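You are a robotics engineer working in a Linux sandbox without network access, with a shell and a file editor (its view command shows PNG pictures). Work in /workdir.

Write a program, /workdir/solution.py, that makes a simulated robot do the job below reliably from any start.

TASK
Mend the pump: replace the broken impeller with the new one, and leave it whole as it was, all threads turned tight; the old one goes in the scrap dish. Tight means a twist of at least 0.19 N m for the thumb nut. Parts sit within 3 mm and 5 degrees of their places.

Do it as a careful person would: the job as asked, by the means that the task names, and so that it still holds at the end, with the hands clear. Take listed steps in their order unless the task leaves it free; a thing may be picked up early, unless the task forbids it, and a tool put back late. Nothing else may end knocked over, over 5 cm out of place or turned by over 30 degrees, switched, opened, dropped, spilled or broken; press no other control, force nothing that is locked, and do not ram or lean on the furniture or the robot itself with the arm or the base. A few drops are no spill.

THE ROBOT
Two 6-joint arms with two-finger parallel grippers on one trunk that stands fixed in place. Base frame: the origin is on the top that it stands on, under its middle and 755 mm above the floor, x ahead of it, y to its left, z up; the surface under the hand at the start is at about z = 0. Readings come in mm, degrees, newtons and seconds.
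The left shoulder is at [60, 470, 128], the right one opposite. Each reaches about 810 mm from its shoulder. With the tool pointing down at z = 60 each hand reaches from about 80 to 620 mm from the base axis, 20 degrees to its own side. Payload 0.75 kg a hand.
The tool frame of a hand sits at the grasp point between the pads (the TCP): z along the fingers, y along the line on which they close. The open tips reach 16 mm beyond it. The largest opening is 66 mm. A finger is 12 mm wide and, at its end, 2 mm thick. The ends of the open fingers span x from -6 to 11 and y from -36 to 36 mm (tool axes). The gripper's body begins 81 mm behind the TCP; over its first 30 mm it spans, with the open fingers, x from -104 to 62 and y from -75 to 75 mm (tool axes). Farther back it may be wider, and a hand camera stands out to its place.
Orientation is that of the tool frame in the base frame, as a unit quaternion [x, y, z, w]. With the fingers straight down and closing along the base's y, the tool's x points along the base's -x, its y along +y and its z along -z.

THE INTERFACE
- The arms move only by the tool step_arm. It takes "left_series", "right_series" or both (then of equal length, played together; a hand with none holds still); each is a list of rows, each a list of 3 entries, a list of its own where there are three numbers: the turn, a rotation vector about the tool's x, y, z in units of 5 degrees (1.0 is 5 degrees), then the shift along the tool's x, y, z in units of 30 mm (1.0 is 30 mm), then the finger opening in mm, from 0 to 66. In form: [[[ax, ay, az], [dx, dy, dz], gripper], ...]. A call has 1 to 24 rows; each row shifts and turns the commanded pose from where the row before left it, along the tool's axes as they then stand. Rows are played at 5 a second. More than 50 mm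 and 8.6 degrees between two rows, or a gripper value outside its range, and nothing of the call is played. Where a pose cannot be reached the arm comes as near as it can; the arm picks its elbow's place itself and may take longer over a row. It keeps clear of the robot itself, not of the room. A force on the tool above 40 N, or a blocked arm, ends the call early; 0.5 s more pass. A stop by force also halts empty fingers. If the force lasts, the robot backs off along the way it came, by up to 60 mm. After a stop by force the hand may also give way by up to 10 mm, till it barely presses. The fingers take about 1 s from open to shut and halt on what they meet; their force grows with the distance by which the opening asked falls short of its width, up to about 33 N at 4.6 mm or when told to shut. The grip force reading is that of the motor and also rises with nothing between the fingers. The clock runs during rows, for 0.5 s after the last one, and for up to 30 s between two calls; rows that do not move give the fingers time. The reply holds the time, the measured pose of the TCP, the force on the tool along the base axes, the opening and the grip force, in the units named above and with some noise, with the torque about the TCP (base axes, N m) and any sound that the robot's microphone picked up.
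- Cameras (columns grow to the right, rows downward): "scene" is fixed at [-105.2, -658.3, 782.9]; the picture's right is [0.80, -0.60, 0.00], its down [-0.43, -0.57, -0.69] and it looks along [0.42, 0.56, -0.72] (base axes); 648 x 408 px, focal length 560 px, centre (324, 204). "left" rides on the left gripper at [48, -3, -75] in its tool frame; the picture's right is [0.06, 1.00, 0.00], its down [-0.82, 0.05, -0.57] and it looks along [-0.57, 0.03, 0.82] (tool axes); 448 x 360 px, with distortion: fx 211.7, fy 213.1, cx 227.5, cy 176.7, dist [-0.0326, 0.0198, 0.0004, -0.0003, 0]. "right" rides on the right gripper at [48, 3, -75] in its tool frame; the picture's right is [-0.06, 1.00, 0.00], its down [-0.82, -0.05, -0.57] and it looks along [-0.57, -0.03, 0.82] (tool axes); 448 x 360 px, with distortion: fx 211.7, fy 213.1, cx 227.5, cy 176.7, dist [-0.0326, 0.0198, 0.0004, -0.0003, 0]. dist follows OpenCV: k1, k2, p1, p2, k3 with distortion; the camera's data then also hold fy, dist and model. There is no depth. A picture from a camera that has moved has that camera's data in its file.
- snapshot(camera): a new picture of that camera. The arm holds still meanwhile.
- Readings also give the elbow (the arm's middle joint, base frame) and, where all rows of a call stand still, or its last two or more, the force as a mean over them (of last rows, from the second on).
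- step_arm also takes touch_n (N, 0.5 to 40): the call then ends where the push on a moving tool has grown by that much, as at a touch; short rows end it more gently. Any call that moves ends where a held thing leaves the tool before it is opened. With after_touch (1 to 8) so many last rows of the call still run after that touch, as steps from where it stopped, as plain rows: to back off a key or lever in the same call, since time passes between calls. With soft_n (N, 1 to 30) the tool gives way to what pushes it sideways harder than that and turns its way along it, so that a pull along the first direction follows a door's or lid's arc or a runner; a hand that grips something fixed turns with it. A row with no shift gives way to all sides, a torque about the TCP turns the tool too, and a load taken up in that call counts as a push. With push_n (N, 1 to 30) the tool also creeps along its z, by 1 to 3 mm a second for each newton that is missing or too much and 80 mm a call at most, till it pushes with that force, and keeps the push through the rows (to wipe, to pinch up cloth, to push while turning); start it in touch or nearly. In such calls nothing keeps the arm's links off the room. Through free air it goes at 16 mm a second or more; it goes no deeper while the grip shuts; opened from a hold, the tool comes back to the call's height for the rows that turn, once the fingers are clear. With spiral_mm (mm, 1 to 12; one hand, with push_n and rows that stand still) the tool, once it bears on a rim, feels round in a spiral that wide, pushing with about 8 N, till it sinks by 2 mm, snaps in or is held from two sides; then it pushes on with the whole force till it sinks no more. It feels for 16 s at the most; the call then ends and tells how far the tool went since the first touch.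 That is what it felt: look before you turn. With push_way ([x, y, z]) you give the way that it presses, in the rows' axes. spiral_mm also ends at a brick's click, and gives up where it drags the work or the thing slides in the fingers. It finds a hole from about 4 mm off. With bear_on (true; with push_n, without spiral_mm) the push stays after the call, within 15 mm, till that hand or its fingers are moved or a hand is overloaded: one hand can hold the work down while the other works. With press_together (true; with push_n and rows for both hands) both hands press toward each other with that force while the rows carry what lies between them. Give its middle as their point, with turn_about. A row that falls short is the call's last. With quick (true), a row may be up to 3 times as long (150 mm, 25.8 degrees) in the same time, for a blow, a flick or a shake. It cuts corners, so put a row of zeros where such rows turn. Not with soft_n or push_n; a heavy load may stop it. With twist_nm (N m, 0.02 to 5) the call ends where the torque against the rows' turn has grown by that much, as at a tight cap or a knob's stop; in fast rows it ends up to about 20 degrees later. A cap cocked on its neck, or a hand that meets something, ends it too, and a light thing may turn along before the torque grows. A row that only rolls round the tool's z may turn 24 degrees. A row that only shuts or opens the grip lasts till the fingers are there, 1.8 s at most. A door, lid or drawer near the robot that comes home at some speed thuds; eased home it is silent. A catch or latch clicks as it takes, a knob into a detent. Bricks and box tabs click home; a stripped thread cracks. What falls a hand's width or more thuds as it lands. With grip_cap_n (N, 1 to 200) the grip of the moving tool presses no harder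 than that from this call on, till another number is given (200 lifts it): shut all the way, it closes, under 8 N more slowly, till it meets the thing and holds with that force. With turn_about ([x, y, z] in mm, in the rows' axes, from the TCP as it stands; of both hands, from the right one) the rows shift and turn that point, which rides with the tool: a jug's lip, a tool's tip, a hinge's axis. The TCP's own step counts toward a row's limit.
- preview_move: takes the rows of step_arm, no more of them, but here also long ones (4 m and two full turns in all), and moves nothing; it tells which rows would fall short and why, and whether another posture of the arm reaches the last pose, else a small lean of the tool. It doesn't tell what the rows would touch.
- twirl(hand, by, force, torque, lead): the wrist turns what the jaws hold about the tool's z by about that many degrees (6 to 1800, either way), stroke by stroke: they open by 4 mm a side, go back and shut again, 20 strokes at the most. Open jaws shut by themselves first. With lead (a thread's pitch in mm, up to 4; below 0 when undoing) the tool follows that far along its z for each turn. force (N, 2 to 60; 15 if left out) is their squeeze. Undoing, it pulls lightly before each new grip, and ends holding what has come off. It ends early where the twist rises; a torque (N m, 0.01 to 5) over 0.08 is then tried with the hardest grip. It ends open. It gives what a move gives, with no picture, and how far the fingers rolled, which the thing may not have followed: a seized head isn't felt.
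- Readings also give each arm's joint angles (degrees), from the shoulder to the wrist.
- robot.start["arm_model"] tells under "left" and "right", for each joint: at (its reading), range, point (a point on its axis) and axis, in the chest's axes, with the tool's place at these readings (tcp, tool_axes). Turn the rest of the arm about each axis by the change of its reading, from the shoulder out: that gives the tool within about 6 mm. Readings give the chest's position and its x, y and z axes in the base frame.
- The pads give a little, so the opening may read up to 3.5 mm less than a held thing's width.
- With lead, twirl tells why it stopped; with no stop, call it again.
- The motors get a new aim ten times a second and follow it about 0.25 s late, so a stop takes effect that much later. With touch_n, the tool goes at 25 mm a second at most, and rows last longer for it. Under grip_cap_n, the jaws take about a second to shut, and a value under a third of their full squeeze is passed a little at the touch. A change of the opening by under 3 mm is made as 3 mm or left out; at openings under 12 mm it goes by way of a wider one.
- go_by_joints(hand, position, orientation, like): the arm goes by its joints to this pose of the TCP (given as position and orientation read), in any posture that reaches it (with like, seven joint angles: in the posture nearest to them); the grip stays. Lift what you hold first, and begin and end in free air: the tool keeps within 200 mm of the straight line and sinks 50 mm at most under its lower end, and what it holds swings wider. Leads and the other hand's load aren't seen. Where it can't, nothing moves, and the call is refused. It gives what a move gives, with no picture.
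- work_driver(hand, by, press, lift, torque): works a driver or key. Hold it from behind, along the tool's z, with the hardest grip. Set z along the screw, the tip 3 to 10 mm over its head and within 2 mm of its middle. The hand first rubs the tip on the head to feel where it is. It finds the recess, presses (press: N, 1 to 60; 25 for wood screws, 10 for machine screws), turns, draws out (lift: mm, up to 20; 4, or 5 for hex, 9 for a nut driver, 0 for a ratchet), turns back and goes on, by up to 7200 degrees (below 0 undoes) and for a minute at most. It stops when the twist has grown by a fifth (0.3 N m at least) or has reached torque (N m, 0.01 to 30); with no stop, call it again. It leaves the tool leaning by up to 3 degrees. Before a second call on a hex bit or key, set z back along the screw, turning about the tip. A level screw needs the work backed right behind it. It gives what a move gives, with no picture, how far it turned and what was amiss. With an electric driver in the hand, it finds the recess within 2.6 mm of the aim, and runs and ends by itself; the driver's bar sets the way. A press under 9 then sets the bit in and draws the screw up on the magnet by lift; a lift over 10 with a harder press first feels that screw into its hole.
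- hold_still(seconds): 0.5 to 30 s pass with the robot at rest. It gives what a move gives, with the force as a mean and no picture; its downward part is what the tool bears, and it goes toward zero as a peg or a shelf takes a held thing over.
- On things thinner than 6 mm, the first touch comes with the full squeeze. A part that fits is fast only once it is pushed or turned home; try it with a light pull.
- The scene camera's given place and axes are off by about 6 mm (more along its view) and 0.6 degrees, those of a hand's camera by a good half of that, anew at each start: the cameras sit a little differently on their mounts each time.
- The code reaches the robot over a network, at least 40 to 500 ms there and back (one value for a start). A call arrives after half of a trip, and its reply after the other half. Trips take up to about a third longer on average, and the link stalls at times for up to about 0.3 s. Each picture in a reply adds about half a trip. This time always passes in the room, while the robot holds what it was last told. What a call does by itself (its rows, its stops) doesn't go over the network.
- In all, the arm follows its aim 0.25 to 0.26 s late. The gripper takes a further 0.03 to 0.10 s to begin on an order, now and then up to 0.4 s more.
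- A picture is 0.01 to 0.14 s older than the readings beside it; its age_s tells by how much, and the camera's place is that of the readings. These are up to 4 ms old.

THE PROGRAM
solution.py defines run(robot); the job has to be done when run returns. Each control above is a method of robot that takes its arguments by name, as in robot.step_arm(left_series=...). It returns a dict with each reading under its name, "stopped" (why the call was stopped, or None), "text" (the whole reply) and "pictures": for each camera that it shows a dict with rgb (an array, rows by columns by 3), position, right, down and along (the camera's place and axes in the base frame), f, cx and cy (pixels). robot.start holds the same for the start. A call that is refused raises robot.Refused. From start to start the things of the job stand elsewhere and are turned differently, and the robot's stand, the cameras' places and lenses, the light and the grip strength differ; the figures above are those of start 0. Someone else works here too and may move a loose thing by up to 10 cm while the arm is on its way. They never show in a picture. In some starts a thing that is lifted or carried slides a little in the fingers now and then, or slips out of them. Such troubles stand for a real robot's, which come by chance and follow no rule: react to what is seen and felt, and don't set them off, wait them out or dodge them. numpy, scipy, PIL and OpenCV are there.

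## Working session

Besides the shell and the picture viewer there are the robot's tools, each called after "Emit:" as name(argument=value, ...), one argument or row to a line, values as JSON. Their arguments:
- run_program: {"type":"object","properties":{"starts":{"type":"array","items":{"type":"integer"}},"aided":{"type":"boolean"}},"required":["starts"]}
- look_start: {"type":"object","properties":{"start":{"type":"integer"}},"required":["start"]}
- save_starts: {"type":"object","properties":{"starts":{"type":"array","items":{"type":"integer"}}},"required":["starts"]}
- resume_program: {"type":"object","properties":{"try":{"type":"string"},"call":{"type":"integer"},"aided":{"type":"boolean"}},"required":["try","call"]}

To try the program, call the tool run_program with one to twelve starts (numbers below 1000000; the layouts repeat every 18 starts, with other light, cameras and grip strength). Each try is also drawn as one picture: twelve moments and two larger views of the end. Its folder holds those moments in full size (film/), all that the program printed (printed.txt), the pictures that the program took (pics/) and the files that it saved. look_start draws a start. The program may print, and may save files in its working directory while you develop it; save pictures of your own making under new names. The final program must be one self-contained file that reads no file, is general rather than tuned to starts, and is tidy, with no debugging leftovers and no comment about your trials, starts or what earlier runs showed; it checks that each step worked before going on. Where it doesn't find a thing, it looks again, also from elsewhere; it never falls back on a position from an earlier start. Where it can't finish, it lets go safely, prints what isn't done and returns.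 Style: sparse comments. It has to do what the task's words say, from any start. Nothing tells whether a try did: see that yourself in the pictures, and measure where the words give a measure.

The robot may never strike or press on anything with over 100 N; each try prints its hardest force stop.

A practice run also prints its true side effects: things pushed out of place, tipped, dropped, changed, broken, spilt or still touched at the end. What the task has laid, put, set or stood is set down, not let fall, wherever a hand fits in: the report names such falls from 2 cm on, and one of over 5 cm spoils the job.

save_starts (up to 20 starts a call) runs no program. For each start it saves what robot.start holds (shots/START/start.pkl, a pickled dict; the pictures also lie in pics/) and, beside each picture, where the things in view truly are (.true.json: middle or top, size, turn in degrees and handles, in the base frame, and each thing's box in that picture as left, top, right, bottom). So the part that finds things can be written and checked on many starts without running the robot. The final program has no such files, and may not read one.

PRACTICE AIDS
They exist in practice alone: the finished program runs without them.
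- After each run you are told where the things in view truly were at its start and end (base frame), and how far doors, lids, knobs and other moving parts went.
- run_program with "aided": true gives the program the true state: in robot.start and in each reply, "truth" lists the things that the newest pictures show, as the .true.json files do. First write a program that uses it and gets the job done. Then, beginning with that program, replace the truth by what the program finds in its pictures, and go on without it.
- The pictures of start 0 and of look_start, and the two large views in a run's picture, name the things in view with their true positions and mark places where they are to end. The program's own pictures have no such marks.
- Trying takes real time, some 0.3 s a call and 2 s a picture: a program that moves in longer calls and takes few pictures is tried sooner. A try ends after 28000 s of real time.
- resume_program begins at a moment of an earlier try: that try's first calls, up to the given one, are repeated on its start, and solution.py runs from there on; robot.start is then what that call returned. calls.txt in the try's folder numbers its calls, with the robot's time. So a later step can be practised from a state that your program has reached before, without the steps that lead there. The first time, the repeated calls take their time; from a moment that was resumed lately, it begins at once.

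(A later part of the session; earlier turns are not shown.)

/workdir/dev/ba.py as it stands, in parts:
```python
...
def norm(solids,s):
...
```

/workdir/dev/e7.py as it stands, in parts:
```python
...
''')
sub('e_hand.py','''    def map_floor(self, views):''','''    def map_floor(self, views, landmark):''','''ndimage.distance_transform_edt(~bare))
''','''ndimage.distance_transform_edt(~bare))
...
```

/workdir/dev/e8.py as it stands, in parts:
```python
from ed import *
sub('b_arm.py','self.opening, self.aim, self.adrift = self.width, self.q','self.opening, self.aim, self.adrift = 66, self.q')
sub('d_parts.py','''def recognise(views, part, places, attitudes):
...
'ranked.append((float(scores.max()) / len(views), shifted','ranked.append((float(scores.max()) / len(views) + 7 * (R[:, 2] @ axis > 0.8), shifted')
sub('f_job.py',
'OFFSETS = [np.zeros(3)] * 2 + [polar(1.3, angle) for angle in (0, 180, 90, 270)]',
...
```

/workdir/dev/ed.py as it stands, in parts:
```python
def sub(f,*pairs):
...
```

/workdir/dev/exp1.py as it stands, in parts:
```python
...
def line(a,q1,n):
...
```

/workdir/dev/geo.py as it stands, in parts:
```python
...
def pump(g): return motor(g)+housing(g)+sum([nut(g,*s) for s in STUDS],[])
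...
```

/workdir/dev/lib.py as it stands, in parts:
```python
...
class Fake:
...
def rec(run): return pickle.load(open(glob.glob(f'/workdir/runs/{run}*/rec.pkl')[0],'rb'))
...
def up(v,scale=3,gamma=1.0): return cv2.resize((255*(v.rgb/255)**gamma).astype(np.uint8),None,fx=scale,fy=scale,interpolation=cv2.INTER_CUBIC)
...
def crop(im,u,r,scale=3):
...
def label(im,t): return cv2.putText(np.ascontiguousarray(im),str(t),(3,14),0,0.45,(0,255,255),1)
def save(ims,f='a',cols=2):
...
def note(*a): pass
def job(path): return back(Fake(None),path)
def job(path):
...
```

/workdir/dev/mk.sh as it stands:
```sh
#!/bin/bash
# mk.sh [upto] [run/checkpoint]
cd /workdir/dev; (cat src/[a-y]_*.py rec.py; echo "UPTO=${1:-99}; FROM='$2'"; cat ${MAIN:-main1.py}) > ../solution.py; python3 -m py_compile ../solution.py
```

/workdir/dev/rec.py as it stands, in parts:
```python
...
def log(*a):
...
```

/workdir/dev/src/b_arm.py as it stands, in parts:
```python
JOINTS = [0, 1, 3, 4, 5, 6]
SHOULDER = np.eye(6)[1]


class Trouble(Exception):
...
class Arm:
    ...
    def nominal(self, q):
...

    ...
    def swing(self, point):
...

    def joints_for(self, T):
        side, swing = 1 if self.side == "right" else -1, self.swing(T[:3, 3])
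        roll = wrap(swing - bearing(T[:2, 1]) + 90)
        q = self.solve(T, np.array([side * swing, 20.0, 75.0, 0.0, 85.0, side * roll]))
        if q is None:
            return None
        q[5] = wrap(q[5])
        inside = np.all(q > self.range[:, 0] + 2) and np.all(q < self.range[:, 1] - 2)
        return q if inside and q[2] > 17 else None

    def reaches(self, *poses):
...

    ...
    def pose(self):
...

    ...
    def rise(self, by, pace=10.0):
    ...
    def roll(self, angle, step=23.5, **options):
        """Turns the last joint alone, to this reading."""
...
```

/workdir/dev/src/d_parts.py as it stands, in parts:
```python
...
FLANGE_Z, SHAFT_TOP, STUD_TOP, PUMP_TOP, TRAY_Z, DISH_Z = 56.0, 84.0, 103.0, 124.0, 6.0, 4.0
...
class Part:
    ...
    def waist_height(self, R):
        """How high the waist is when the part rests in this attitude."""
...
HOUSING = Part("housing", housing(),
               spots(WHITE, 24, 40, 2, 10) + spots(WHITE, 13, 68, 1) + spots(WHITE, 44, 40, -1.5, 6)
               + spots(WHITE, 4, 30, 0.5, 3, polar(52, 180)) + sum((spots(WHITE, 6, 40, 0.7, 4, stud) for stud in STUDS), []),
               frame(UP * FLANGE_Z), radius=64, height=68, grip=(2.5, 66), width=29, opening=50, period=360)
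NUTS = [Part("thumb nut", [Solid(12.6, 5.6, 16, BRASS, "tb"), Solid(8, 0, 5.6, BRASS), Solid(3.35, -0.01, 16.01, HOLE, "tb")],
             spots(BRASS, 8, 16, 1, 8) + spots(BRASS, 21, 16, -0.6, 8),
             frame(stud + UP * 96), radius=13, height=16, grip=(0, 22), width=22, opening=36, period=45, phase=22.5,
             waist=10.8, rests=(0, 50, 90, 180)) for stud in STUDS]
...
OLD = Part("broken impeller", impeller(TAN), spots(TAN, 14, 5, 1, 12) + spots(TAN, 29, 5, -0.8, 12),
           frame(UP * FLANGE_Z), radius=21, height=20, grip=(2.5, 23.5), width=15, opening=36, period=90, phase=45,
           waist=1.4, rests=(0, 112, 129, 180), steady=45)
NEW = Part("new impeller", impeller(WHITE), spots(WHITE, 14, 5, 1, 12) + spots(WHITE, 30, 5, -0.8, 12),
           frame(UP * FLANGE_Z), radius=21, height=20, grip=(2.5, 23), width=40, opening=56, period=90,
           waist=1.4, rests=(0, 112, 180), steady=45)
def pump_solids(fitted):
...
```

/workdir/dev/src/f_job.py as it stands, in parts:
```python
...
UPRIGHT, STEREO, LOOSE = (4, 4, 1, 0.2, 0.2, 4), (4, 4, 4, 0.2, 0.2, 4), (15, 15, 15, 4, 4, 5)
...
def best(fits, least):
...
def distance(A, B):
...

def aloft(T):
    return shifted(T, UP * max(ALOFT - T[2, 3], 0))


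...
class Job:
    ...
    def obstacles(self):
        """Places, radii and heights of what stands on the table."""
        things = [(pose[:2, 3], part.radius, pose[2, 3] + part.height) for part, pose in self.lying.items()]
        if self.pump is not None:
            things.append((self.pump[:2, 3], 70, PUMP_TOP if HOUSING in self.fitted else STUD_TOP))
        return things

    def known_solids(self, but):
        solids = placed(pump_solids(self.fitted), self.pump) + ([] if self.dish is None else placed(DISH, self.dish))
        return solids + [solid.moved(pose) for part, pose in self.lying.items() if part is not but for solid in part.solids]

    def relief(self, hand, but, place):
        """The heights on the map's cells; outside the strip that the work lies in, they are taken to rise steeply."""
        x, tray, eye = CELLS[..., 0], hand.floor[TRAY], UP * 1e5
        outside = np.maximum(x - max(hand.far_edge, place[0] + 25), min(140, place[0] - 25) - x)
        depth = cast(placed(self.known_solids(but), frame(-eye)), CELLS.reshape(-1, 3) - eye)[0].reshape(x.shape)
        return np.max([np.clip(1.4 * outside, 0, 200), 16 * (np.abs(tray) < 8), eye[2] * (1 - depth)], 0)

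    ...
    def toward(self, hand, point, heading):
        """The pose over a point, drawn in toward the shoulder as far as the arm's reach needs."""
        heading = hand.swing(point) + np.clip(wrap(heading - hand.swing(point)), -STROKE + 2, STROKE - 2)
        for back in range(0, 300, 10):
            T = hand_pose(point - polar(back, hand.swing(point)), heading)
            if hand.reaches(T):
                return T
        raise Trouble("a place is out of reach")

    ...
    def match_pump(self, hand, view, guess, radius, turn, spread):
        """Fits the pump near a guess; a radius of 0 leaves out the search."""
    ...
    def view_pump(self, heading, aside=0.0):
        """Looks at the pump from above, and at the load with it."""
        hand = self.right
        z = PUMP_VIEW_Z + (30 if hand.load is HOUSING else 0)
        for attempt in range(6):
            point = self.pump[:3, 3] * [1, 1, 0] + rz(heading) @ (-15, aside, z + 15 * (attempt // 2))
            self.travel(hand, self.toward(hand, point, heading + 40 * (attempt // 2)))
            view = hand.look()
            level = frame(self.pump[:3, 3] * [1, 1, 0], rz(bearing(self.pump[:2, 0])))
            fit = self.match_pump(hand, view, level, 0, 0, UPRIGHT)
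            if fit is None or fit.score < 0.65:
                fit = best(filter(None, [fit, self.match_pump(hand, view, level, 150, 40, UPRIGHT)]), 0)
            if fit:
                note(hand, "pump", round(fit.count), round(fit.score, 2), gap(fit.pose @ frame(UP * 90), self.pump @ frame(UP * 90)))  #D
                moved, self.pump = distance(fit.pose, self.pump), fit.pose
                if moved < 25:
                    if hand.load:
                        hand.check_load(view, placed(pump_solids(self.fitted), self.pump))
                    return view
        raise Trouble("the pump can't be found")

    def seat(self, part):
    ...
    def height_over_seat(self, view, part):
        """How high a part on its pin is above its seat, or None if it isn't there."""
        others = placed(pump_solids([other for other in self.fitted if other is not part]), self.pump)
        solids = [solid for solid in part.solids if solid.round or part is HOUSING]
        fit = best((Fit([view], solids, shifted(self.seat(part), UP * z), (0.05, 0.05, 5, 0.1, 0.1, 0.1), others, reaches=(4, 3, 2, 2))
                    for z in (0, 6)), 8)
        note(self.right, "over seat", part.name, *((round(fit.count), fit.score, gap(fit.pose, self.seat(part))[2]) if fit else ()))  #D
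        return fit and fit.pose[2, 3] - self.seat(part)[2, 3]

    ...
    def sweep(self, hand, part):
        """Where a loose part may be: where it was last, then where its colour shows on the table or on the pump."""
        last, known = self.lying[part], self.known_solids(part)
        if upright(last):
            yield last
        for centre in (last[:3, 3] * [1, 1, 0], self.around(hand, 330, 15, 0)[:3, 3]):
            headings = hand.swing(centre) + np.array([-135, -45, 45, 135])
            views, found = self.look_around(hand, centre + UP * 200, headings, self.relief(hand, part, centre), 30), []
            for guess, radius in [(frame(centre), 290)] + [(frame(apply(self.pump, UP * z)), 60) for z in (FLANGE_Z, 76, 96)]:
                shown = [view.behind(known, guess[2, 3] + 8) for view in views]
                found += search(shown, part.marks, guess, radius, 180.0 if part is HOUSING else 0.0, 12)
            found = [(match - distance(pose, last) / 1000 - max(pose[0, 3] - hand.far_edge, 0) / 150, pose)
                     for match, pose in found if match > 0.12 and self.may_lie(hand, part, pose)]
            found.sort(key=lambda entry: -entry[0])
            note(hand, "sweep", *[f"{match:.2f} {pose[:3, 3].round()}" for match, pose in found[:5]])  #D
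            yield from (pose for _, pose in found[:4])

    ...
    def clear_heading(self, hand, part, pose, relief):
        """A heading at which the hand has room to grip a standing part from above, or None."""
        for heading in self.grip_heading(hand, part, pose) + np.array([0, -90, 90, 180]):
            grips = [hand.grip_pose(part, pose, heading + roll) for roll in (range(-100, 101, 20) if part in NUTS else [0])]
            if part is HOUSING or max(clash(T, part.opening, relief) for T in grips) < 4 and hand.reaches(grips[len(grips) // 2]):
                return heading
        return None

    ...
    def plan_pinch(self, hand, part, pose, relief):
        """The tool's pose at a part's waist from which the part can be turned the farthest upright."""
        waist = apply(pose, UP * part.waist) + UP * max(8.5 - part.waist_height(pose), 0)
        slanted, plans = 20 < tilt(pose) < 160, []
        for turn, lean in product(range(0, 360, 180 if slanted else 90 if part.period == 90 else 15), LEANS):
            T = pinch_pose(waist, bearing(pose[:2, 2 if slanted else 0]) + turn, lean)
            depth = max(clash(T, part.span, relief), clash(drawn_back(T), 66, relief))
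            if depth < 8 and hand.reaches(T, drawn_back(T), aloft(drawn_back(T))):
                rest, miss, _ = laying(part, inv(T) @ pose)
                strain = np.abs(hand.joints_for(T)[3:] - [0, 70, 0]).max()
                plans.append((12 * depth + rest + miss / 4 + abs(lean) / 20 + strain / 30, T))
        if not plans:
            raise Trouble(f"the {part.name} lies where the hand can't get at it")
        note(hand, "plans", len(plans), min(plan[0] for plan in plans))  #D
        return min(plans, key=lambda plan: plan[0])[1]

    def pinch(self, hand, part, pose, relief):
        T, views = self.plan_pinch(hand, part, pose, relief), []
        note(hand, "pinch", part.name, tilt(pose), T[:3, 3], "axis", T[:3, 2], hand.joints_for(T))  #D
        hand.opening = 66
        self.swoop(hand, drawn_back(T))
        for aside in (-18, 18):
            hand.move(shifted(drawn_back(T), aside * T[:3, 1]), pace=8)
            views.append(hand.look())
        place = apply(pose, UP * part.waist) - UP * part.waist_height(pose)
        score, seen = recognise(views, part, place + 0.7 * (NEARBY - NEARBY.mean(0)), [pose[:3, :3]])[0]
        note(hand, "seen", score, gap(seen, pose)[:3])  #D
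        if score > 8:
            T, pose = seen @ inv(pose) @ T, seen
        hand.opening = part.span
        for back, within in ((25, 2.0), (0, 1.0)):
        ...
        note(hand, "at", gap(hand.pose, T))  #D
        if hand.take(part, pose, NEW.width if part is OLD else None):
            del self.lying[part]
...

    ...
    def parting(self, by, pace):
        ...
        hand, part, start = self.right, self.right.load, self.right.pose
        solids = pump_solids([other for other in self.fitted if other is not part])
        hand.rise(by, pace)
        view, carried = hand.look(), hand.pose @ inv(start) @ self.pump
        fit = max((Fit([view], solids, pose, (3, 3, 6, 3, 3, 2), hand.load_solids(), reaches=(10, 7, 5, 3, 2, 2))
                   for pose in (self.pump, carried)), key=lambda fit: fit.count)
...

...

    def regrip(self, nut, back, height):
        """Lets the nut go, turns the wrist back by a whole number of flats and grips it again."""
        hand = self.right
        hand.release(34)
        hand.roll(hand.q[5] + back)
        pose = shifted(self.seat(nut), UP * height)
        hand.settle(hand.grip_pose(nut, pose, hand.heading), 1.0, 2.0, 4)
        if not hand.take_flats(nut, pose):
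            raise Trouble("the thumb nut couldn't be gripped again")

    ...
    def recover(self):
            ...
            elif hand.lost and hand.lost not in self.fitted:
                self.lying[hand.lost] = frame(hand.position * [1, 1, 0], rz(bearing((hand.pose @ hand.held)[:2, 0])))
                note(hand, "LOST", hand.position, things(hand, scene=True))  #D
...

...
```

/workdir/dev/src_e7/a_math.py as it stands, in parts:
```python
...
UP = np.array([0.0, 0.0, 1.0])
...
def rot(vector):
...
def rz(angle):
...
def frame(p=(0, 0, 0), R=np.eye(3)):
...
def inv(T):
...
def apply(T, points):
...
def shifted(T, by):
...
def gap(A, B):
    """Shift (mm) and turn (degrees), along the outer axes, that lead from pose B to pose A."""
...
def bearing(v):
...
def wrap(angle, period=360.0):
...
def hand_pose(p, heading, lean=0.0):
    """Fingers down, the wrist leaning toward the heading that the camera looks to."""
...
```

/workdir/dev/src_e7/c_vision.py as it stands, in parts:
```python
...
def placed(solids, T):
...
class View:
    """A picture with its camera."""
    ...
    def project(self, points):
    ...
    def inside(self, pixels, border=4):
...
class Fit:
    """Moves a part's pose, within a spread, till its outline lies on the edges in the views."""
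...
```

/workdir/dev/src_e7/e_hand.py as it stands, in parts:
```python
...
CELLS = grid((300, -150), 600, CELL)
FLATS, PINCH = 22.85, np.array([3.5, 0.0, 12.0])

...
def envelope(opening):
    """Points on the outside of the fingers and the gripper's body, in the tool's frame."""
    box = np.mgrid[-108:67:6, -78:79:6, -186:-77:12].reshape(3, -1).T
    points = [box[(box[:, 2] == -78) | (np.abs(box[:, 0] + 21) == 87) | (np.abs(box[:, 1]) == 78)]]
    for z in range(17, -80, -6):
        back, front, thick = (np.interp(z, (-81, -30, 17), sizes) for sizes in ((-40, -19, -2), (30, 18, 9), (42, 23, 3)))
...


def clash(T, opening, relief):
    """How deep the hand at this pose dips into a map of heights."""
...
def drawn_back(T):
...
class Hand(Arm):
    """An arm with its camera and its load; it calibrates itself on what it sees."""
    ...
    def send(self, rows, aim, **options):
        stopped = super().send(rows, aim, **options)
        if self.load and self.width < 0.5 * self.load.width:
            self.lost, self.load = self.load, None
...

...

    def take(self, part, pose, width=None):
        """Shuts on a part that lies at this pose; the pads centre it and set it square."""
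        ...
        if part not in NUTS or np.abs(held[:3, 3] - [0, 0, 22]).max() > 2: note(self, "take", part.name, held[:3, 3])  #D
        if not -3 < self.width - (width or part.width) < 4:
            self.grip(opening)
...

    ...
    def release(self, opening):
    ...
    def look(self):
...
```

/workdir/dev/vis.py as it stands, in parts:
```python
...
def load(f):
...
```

View /workdir/pics/a.png

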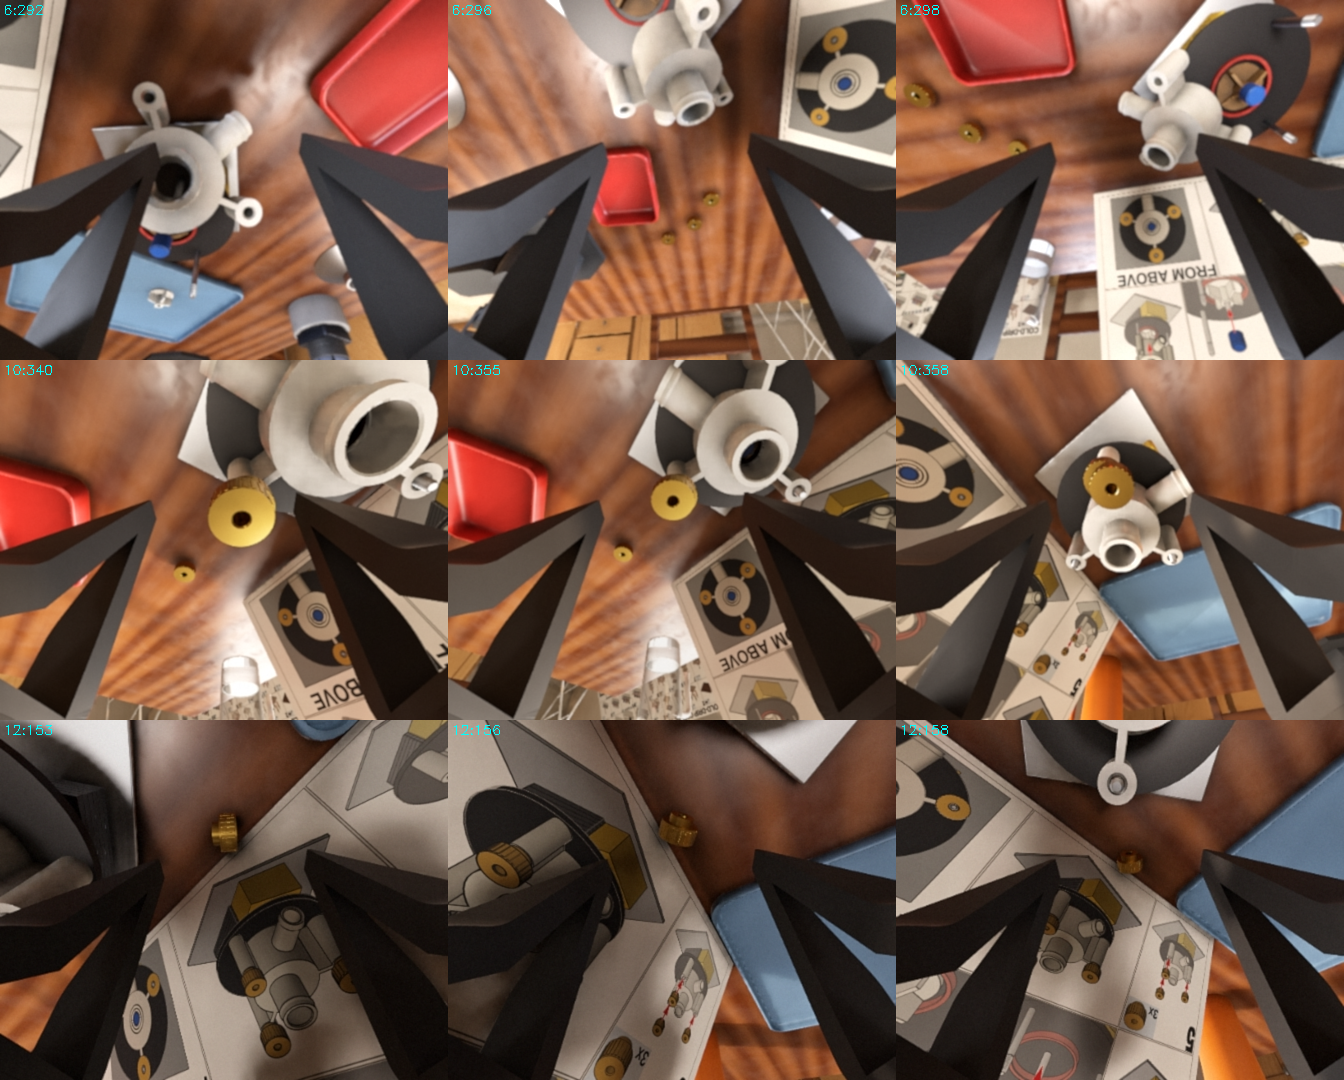

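```bash
cd /workdir/dev; python3 - <<'E'
from lib import *
ims=[]
for run in ('023_start100','023_start101','023_start102','023_start103','023_start105','023_start106','023_start107','023_start108','023_start109','023_start110','023_start111'):
    L=rec(run); v=View(L[0][2]['pictures']['scene'])
    for side in ('right','left'):
        h=Hand(Fake(L[0][2]),side); T=h.nominal(h.q); u=v.project(T[:3,3]+UP*90); d=np.linalg.norm(T[:3,3]-v.pose[:3,3])
        if v.inside(u,50): 
            s=3; im=up(v,s,0.55); B=np.array(list(product((-104,62),(-75,75),(-81,-111)))); U=v.project(apply(T,B))*s
            for i,j in combinations(range(8),2):
                if (B[i]!=B[j]).sum()==1: cv2.line(im,tuple(U[i].astype(int)),tuple(U[j].astype(int)),(0,255,0),1)
            ims.append((d,label(cv2.resize(crop(im,u,150*560/d,s),(420,420)),run[-3:]+side)))
ims.sort(key=lambda x:x[0]); print([round(d) for d,_ in ims]); save([i for _,i in ims[:6]],cols=3)
E
```

```text
[618, 668, 690, 753, 805, 990]
```

View /workdir/pics/a.png

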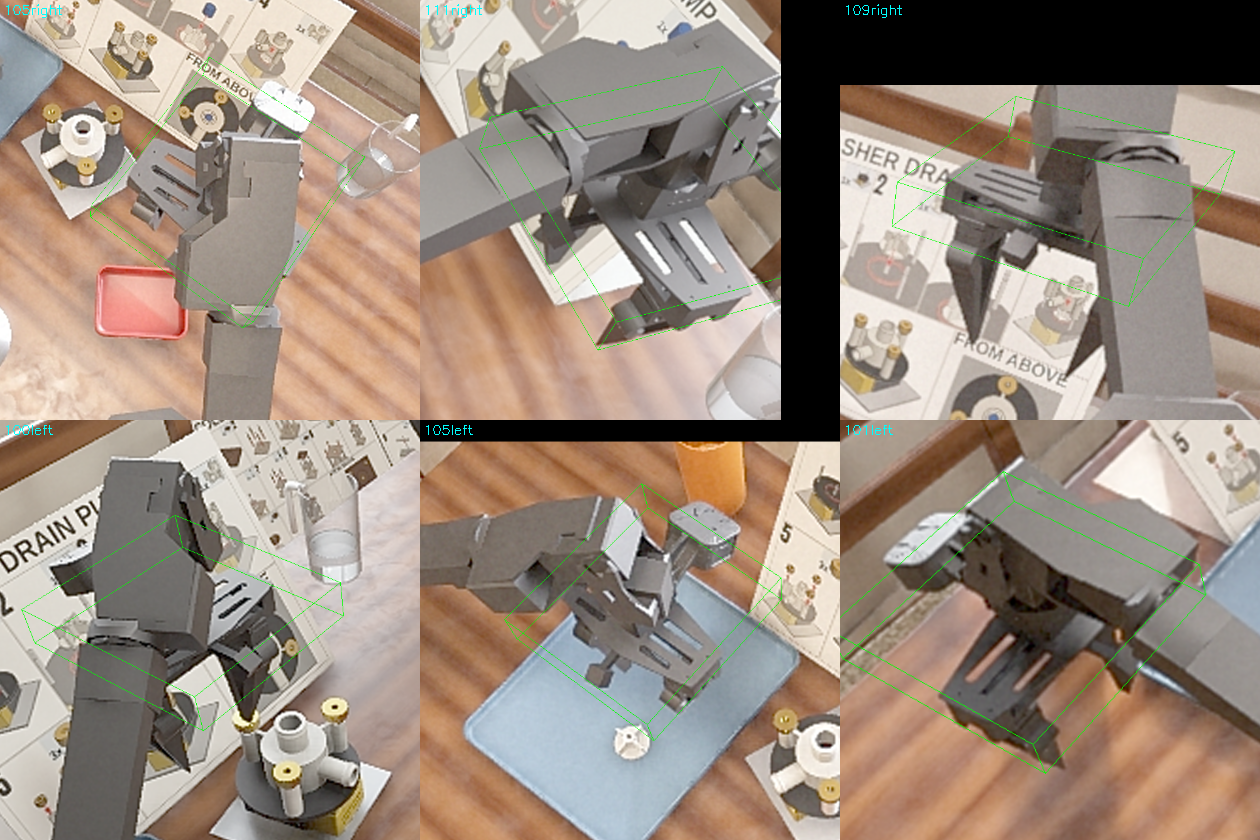

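```bash
cd /workdir/dev; cat > e9.py <<'E'
from ed import *
sub('b_arm.py','SHOULDER = np.eye(6)[1]\n','SHOULDER = np.eye(6)[1]\nRAIL = np.array([[0, -40, -100], [0, 40, -100]])\n',
'''        return q if inside and q[2] > 17 else None''','''        clear = np.linalg.norm(apply(T, RAIL) - [*self.shoulder[:2], 60], axis=1).min() > 168
        return q if inside and clear and q[2] > 17 else None''')
sub('e_hand.py','''    box = np.mgrid[-108:67:6, -78:79:6, -186:-77:12].reshape(3, -1).T
    points = [box[(box[:, 2] == -78) | (np.abs(box[:, 0] + 21) == 87) | (np.abs(box[:, 1]) == 78)]]
''','''    body = np.mgrid[-108:67:6, -84:85:6, -186:-77:18].reshape(3, -1).T
    points = [body[np.abs(body[:, :2]).min(1) <= 42]]
''','Points on the outside of the fingers','Points of the fingers')
sub('f_job.py','''        things = [(pose[:2, 3], part.radius, pose[2, 3] + part.height) for part, pose in self.lying.items()]
''','''        things = [(pose[:2, 3], part.radius, pose[2, 3] + part.height) for part, pose in self.lying.items()]
        things += [(hand.shoulder[:2], 115, 115) for hand in (self.right, self.left)]
''',
'max(hand.far_edge, place[0] + 25)','max(hand.far_edge, place[0] + but.radius)',
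'''        """The pose over a point, drawn in toward the shoulder as far as the arm's reach needs."""''',
'''        """The pose over a point, drawn in or out as far as the arm's reach needs."""''',
'''        for back in range(0, 300, 10):
''','''        for back in np.arange(0, 300, 10) * np.sign(distance(frame(point), frame(hand.shoulder)) - 250):
''',
'''            if part is HOUSING or max(clash(T, part.opening, relief) for T in grips) < 4 and hand.reaches(grips[len(grips) // 2]):
                return heading
''','''            roomy = distance(pose, frame(hand.shoulder)) > 190 and max(clash(T, part.opening, relief) for T in grips) < 4
            if (roomy or part is HOUSING) and hand.reaches(grips[len(grips) // 2]):
                return heading
''',
'''for z in (FLANGE_Z, 76, 96)]:''','''for z in (FLANGE_Z, 76, 96, 112, 120)]:''',
'''for match, pose in found if match > 0.12 and self.may_lie''','''for match, pose in found if match > (0.7 if pose[2, 3] > 100 else 0.12) and self.may_lie''',
'''        hand.release(34)
        hand.roll(hand.q[5] + back)
        pose = shifted(self.seat(nut), UP * height)
''','''        hand.release(34)
        self.follow_pump(nut, height)
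        hand.roll(hand.q[5] + back)
        pose = shifted(self.seat(nut), UP * height)
''',
'''    def regrip(self, nut, back, height):''','''    def follow_pump(self, nut, height):
        """Sees from where the hand is how far the turning has dragged the pump."""
        hand, turning = self.right, placed(nut.solids, shifted(self.seat(nut), UP * height))
        fit = Fit([hand.look()], self.pump_without(nut), flat(self.pump), UPRIGHT, turning, reaches=(10, 7, 5, 3, 2, 2))
        note(hand, "follow", round(fit.count), fit.score, gap(fit.pose @ nut.seat, self.pump @ nut.seat)[:3], gap(hand.pose, fit.pose @ nut.seat)[:3])  #D
        if best([fit], 70):
            self.pump = fit.pose

    def regrip(self, nut, back, height):''',
'''    def known_solids(self, but):''','''    def pump_without(self, part):
        return pump_solids([other for other in self.fitted if other is not part])

    def known_solids(self, but):''',
'''        others = placed(pump_solids([other for other in self.fitted if other is not part]), self.pump)
''','''        others = placed(self.pump_without(part), self.pump)
''',
'''        solids = pump_solids([other for other in self.fitted if other is not part])
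        hand.rise(by, pace)''','''        hand.rise(by, pace)''',
'''fit = max((Fit([view], solids, pose, (3, 3, 6, 3, 3, 2)''','''fit = max((Fit([view], self.pump_without(part), pose, (3, 3, 6, 3, 3, 2)''',
'''            level = frame(self.pump[:3, 3] * [1, 1, 0], rz(bearing(self.pump[:2, 0])))
            fit = self.match_pump(hand, view, level, 0, 0, UPRIGHT)''','''            fit = self.match_pump(hand, view, flat(self.pump), 0, 0, UPRIGHT)''',
'self.match_pump(hand, view, level, 150, 40, UPRIGHT)','self.match_pump(hand, view, flat(self.pump), 150, 40, UPRIGHT)',
'''def aloft(T):''','''def flat(T):
    return frame(T[:3, 3] * [1, 1, 0], rz(bearing(T[:2, 0])))


def aloft(T):''',
'''self.lying[hand.lost] = frame(hand.position * [1, 1, 0], rz(bearing((hand.pose @ hand.held)[:2, 0])))''','''self.lying[hand.lost] = flat(hand.pose @ hand.held)''')
E
python3 e9.py; cat > t51.py <<'E'
from lib import *
import time
rng=np.random.default_rng(0)
for run,foot in (('023_start102',448),('023_start105',498),('023_start100',448),('023_start111',498)):
    J=job(run+'/3'); J.laid=np.zeros(3); h=J.right; part=NUTS[0]; J.lying={}; out=[]; t=time.time()
    for k in range(24):
        if k<12: p=np.array([foot-13-4,J.pump[1,3]+rng.uniform(-120,100),0])
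        else:
            e=np.array([[82,rng.uniform(-75,75),0],[-82,rng.uniform(-75,75),0],[rng.uniform(-68,68),89,0],[rng.uniform(-68,68),-89,0]][k%4]); p=apply(J.pump,e)*[1,1,0]
        if p[0]>foot-15 or np.abs(apply(inv(J.pump),p)[:2]/[80,87]).max()<1: continue
        R=rz(rng.uniform(0,360))@rot((0,90,0)); pose=frame(p+UP*part.waist_height(R)-part.waist*R[:,2],R); relief=J.relief(h,part,p)
        try: T=J.plan_pinch(h,part,pose,relief); out.append(f'{max(clash(T,part.span,relief),clash(drawn_back(T),66,relief)):.0f}')
        except Trouble: out.append('X'+('r' if not h.reaches(hand_pose(p+UP*20,h.swing(p))) else ''))
        if k==11: out.append('|')
    print(run,J.pump[:2,3].round(),h.far_edge,' '.join(out),round(time.time()-t))
E
python3 t51.py
```

```text
023_start102 [ 340. -135.] 455.0 X 0 X X X 0 0 X X 0 | X X 0 0 X 0 0 0 0 0 0 2
023_start105 [372. -96.] 490.0 X Xr X Xr X Xr Xr Xr Xr Xr 8 Xr | X 0 X 0 0 X X 0 X X X 0 2
023_start100 [328. -98.] 445.0 6 X X Xr 0 X X X 1 X 0 X | 7 0 X 0 X X 0 0 X 0 X 0 2
023_start111 [ 220. -130.] 495.0 X 0 0 0 5 X 5 0 0 0 5 1 | 0 X 0 6 0 X 5 0 X X 0 X 3
```

```bash
cd /workdir/dev; cat > e10.py <<'E'
from ed import *
sub('e_hand.py','if self.load and self.width < 0.5 * self.load.width:','if self.load and self.width < EMPTY:',
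'FLATS, PINCH = 22.85, np','EMPTY, FLATS, PINCH = 7.0, 22.85, np',
'def take(self, part, pose, width=None):','def take(self, part, pose, anyhow=False):',
'if not -3 < self.width - (width or part.width) < 4:','if not (self.width > EMPTY if anyhow else -3 < self.width - part.width < 4):')
sub('f_job.py','hand.take(part, pose, NEW.width if part is OLD else None)','hand.take(part, pose, anyhow=True)',
'range(0, 360, 180 if slanted else 90 if part.period == 90 else 15)','range(0, 360, 30 if slanted else 90 if part.period == 90 else 15)',
'''                strain = np.abs(hand.joints_for(T)[3:] - [0, 70, 0]).max()
                plans.append((12 * depth + rest + miss / 4 + abs(lean) / 20 + strain / 30, T))''',
'''                strain, askew = np.abs(hand.joints_for(T)[3:] - [0, 70, 0]).max(), slanted * abs(wrap(turn, 180))
                plans.append((12 * depth + rest + 2 * askew + miss / 4 + abs(lean) / 20 + strain / 30, T))''')
E
python3 e10.py; python3 t51.py
```

```text
023_start102 [ 340. -135.] 455.0 X 0 0 7 0 0 0 0 2 0 | 4 2 0 0 0 0 0 0 0 0 0 5
023_start105 [372. -96.] 490.0 X 5 X Xr X Xr 4 Xr Xr 0 8 Xr | 0 0 0 0 0 0 X 0 X 0 X 0 5
023_start100 [328. -98.] 445.0 6 6 X 5 0 X 4 X 1 X 0 X | 7 0 0 0 0 0 0 0 2 0 X 0 5
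023_start111 [ 220. -130.] 495.0 0 0 0 0 5 5 5 0 0 0 5 1 | 0 0 0 6 0 X 0 0 0 5 0 1 8
```

```bash
cd /workdir/dev; python3 -c "
from ed import *
sub('f_job.py','if depth < 8 and','if depth < 14 and')"; python3 t51.py; ./mk.sh 5
```

```text
023_start102 [ 340. -135.] 455.0 14 0 0 7 0 0 0 10 2 0 | 4 2 0 0 0 0 0 0 0 0 0 5
023_start105 [372. -96.] 490.0 12 12 14 10 12 Xr 4 Xr 9 0 8 Xr | 0 0 0 0 0 0 X 0 X 0 8 0 6
023_start100 [328. -98.] 445.0 6 6 9 5 0 13 8 13 1 13 0 9 | 7 0 0 0 0 0 0 0 2 0 X 0 6
023_start111 [ 220. -130.] 495.0 0 0 0 0 5 5 5 0 0 0 5 1 | 0 0 0 6 0 10 0 0 0 5 0 1 8
```

Emit:
run_program(
  starts=[101,103],
  aided=true,
)

```text
start 101: the program ran to its end; ended at 448 s after 293 calls; force stops 0; side effects: none; picture: runs/025_start101/film.png
truly, at the start (base frame, mm): drain pump motor middle [375.0, -140.0, 52.0], turned -66.0 degrees; new impeller middle [286.0, 102.0, 16.0], turned -36.0 degrees; pump housing middle [373.0, -141.0, 90.0], turned -66.0 degrees; thumb nut middle [422.0, -119.0, 104.0], turned -66.0 degrees; thumb nut middle [336.0, -105.0, 104.0], turned -66.0 degrees; thumb nut middle [373.0, -192.0, 104.0], turned -66.0 degrees; pump scrap top [227.0, -334.0, 4.0], turned -92.0 degrees; scrap dish middle [227.0, -334.0, 15.0], turned -92.0 degrees; sparkling water jug middle [635.0, -460.0, 65.0], turned 0.0 degrees
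truly, at the end (base frame, mm): drain pump motor middle [377.0, -141.0, 52.0], turned -66.0 degrees; new impeller middle [286.0, 102.0, 16.0], turned -36.0 degrees; pump housing middle [375.0, -142.0, 90.0], turned -66.0 degrees; thumb nut middle [374.0, -340.0, 8.0], turned -66.0 degrees; thumb nut middle [398.0, -400.0, 8.0], turned -77.0 degrees; thumb nut middle [339.0, -417.0, 8.0], turned -78.0 degrees; pump scrap top [227.0, -334.0, 4.0], turned -92.0 degrees; scrap dish middle [227.0, -334.0, 15.0], turned -92.0 degrees; sparkling water jug middle [635.0, -460.0, 65.0], turned 0.0 degrees; juice jug middle [635.0, 260.0, 65.0], turned 0.0 degrees; pump spares tray middle [325.0, 150.0, 8.0], turned -90.0 degrees

start 103: the program ran to its end; ended at 529 s after 283 calls; force stops 0; side effects: none; picture: runs/025_start103/film.png
truly, at the start (base frame, mm): drain pump motor middle [276.0, -110.0, 52.0], turned -126.0 degrees; new impeller middle [275.0, 110.0, 16.0], turned -90.0 degrees; pump housing middle [275.0, -109.0, 90.0], turned -126.0 degrees; thumb nut middle [318.0, -141.0, 104.0], turned -126.0 degrees; thumb nut middle [286.0, -59.0, 104.0], turned -126.0 degrees; thumb nut middle [231.0, -135.0, 104.0], turned -126.0 degrees; pump scrap top [245.0, -338.0, 4.0], turned -88.0 degrees; scrap dish middle [245.0, -338.0, 15.0], turned -88.0 degrees; sparkling water jug middle [635.0, -460.0, 65.0], turned 0.0 degrees; juice jug middle [635.0, 260.0, 65.0], turned 0.0 degrees; pump spares tray middle [325.0, 150.0, 8.0], turned -90.0 degrees
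truly, at the end (base frame, mm): drain pump motor middle [283.0, -109.0, 52.0], turned -122.0 degrees; new impeller middle [275.0, 110.0, 16.0], turned -90.0 degrees; pump housing middle [281.0, -108.0, 90.0], turned -122.0 degrees; thumb nut middle [386.0, -365.0, 8.0], turned -120.0 degrees; thumb nut middle [353.0, -420.0, 8.0], turned -126.0 degrees; thumb nut middle [304.0, -461.0, 8.0], turned -132.0 degrees; pump scrap top [245.0, -338.0, 4.0], turned -88.0 degrees; scrap dish middle [245.0, -338.0, 15.0], turned -88.0 degrees; sparkling water jug middle [635.0, -460.0, 65.0], turned 0.0 degrees; pump spares tray middle [325.0, 150.0, 8.0], turned -90.0 degrees; juice jug middle [635.0, 260.0, 65.0], turned 0.0 degrees
```

```bash
cd /workdir; for s in 101 103; do sed -n '/CHECKPOINT 2 /,$p' runs/025_start$s/log.txt | grep -E "follow|parted|corners|probe" | sed -E 's/\|Fz.*//; s/^[0-9]+ [0-9]+ r //' | awk '{printf "%s; ", $0} /parted/{print ""}' | sed 's/follow //g' | cut -c1-700; done
```

```text
213 0.76 [0.17 -0.23 -0.2] [-0.35 -0.99 21.5] ; 215 0.76 [0.17 0.17 -0.06] [0.6 -0.65 23.] ; 210 0.76 [0.03 -0.02 0.17] [0.97 -0.33 23.75] ; 209 0.75 [-0.08 -0.13 -0.04] [0.04 -0.9 26.48] ; 217 0.78 [0.14 0.03 -0.3] [0.08 -0.84 27.37] ; 218 0.78 [-0.33 0.07 0.08] [0.51 -0.72 27.91] ; probe -0.03 ; 209 0.77 [0.52 -0.09 0.25] [0.59 -0.13 28.79] ; probe -0.08 ; parted thumb nut 167 0.74 15.29 0.78 ; 
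243 0.92 [0.06 -0.13 -0.36] [-0.33 -1.55 23.65] ; 245 0.9 [0.29 -0.25 -0.08] [0.18 -0.31 24.83] ; 238 0.91 [-0.17 0.21 0.08] [0.63 -0.13 25.54] ; 241 0.91 [0.28 0.3 -0.25] [-0.36 0.07 26.7] ; 240 0.91 [-0.02 0.23 0.12] [0.57 -0.35 27.28] ; 246 0.92 [0.25 -0.37 -0.01] [0.13 0.12 28.1] ; probe -0.06 ; 248 0.92 [0.25 0.42 -0.11] [0.09 0 29.45] ; probe -0.06 ; parted thumb nut 270 0.92 14.21 0.31 ; 
271 0.83 [0.36 -0.05 0.54] [0.1 -0.95 19.78] ; 283 0.83 [2.52 -1.44 -0.17] [1.23 0.19 24.01] ; 285 0.86 [-0.32 -0.1 -0.13] [1.56 -0.7 25.44] ; 279 0.84 [0.14 -0.14 0.07] [1.43 -0.25 26.39] ; 288 0.86 [0.02 0 0.02] [1.32 -0.75 27.88] ; 279 0.83 [-0.14 0.04 -0.04] [1.16 -0.78 28.52] ; probe -0.07 ; 282 0.83 [0.11 0.29 0.04] [1.35 -0.97 29.08] ; probe -0.09 ; parted thumb nut 302 0.89 13.39 0.2 ; 
286 0.86 [2.75 1.26 -0.41] [-2.33 -1.69 24.01] ; 301 0.88 [0.65 -0.01 -0.06] [-0.49 -0.47 25.47] ; 300 0.88 [0.1 0.23 -0.06] [-0.09 -0.06 23.71] ; 301 0.87 [0.78 0.55 -0.17] [0.34 -0.4 25.03] ; 307 0.88 [0.58 0.19 0.36] [0.26 0.03 25.63] ; 317 0.9 [1.54 0.59 -0.12] [0.51 0.31 26.97] ; probe -0.02 ; 305 0.88 [0.59 0.32 0.11] [0.23 0.23 26.45] ; probe 0.02 ; parted thumb nut 282 0.86 15.61 0.44 ; 
210 0.81 [-0.1 -0.26 -0.26] [-1.38 -0.35 20.31] ; 202 0.8 [-0.08 -0.01 -0.23] [-0.8 0.18 21.88] ; 196 0.77 [-0.13 -0.01 0.05] [-0.17 0.6 23.27] ; 217 0.8 [0.24 0.38 -0.04] [-0.8 -0.2 25.4] ; 213 0.77 [0.3 -0.16 0.04] [-0.6 0.56 26.47] ; 225 0.82 [-0.22 0.12 0.07] [-0.48 0.03 27.39] ; probe -0.07 ; 219 0.81 [0.11 0.15 -0.01] [0.02 0.37 28.71] ; probe -0.07 ; parted thumb nut 199 0.82 15.79 0.18 ; 
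224 0.87 [-0.07 0.05 0.4] [-1.66 -0.94 21.78] ; 232 0.85 [-0.13 0.25 0.04] [-0.14 0.34 22.43] ; 230 0.86 [-0.06 0.01 0.16] [-0.08 0.33 23.17] ; 237 0.86 [0.25 0.03 -0.14] [-0.53 0.51 24.33] ; 239 0.86 [-0.06 -0.11 -0.06] [-0.66 0 25.58] ; 236 0.87 [-0.12 0.22 0.2] [-0.44 -0.01 26.42] ; probe -0.04 ; 239 0.86 [0.12 -0.09 -0.08] [-0.37 0.9 26.84] ; probe -0.04 ; parted thumb nut 258 0.9 15.59 0.11 ; 
```

```bash
cd /workdir/dev; sed -i 's/^PDROP=.*/PDROP=0.25/' main2.py; MAIN=main2.py ./mk.sh 77; cat > sm.sh <<'E'
#!/bin/bash
# summary of a batch
cd /workdir; for r in runs/$1_*; do echo "${r#runs/}: $(grep -E 'DONE|GAVE UP|Traceback' $r/log.txt | tr '\n' ' ') $(grep -c 'started.*False' $r/log.txt) missed; $(grep -E 'TROUBLE' $r/log.txt | cut -d'|' -f1 | sed -E 's/ [0-9]+ r TROUBLE the//; s/thumb //' | cut -c1-50 | tr '\n' ';')"; done
E
chmod +x sm.sh
```

```text
(no output)
```

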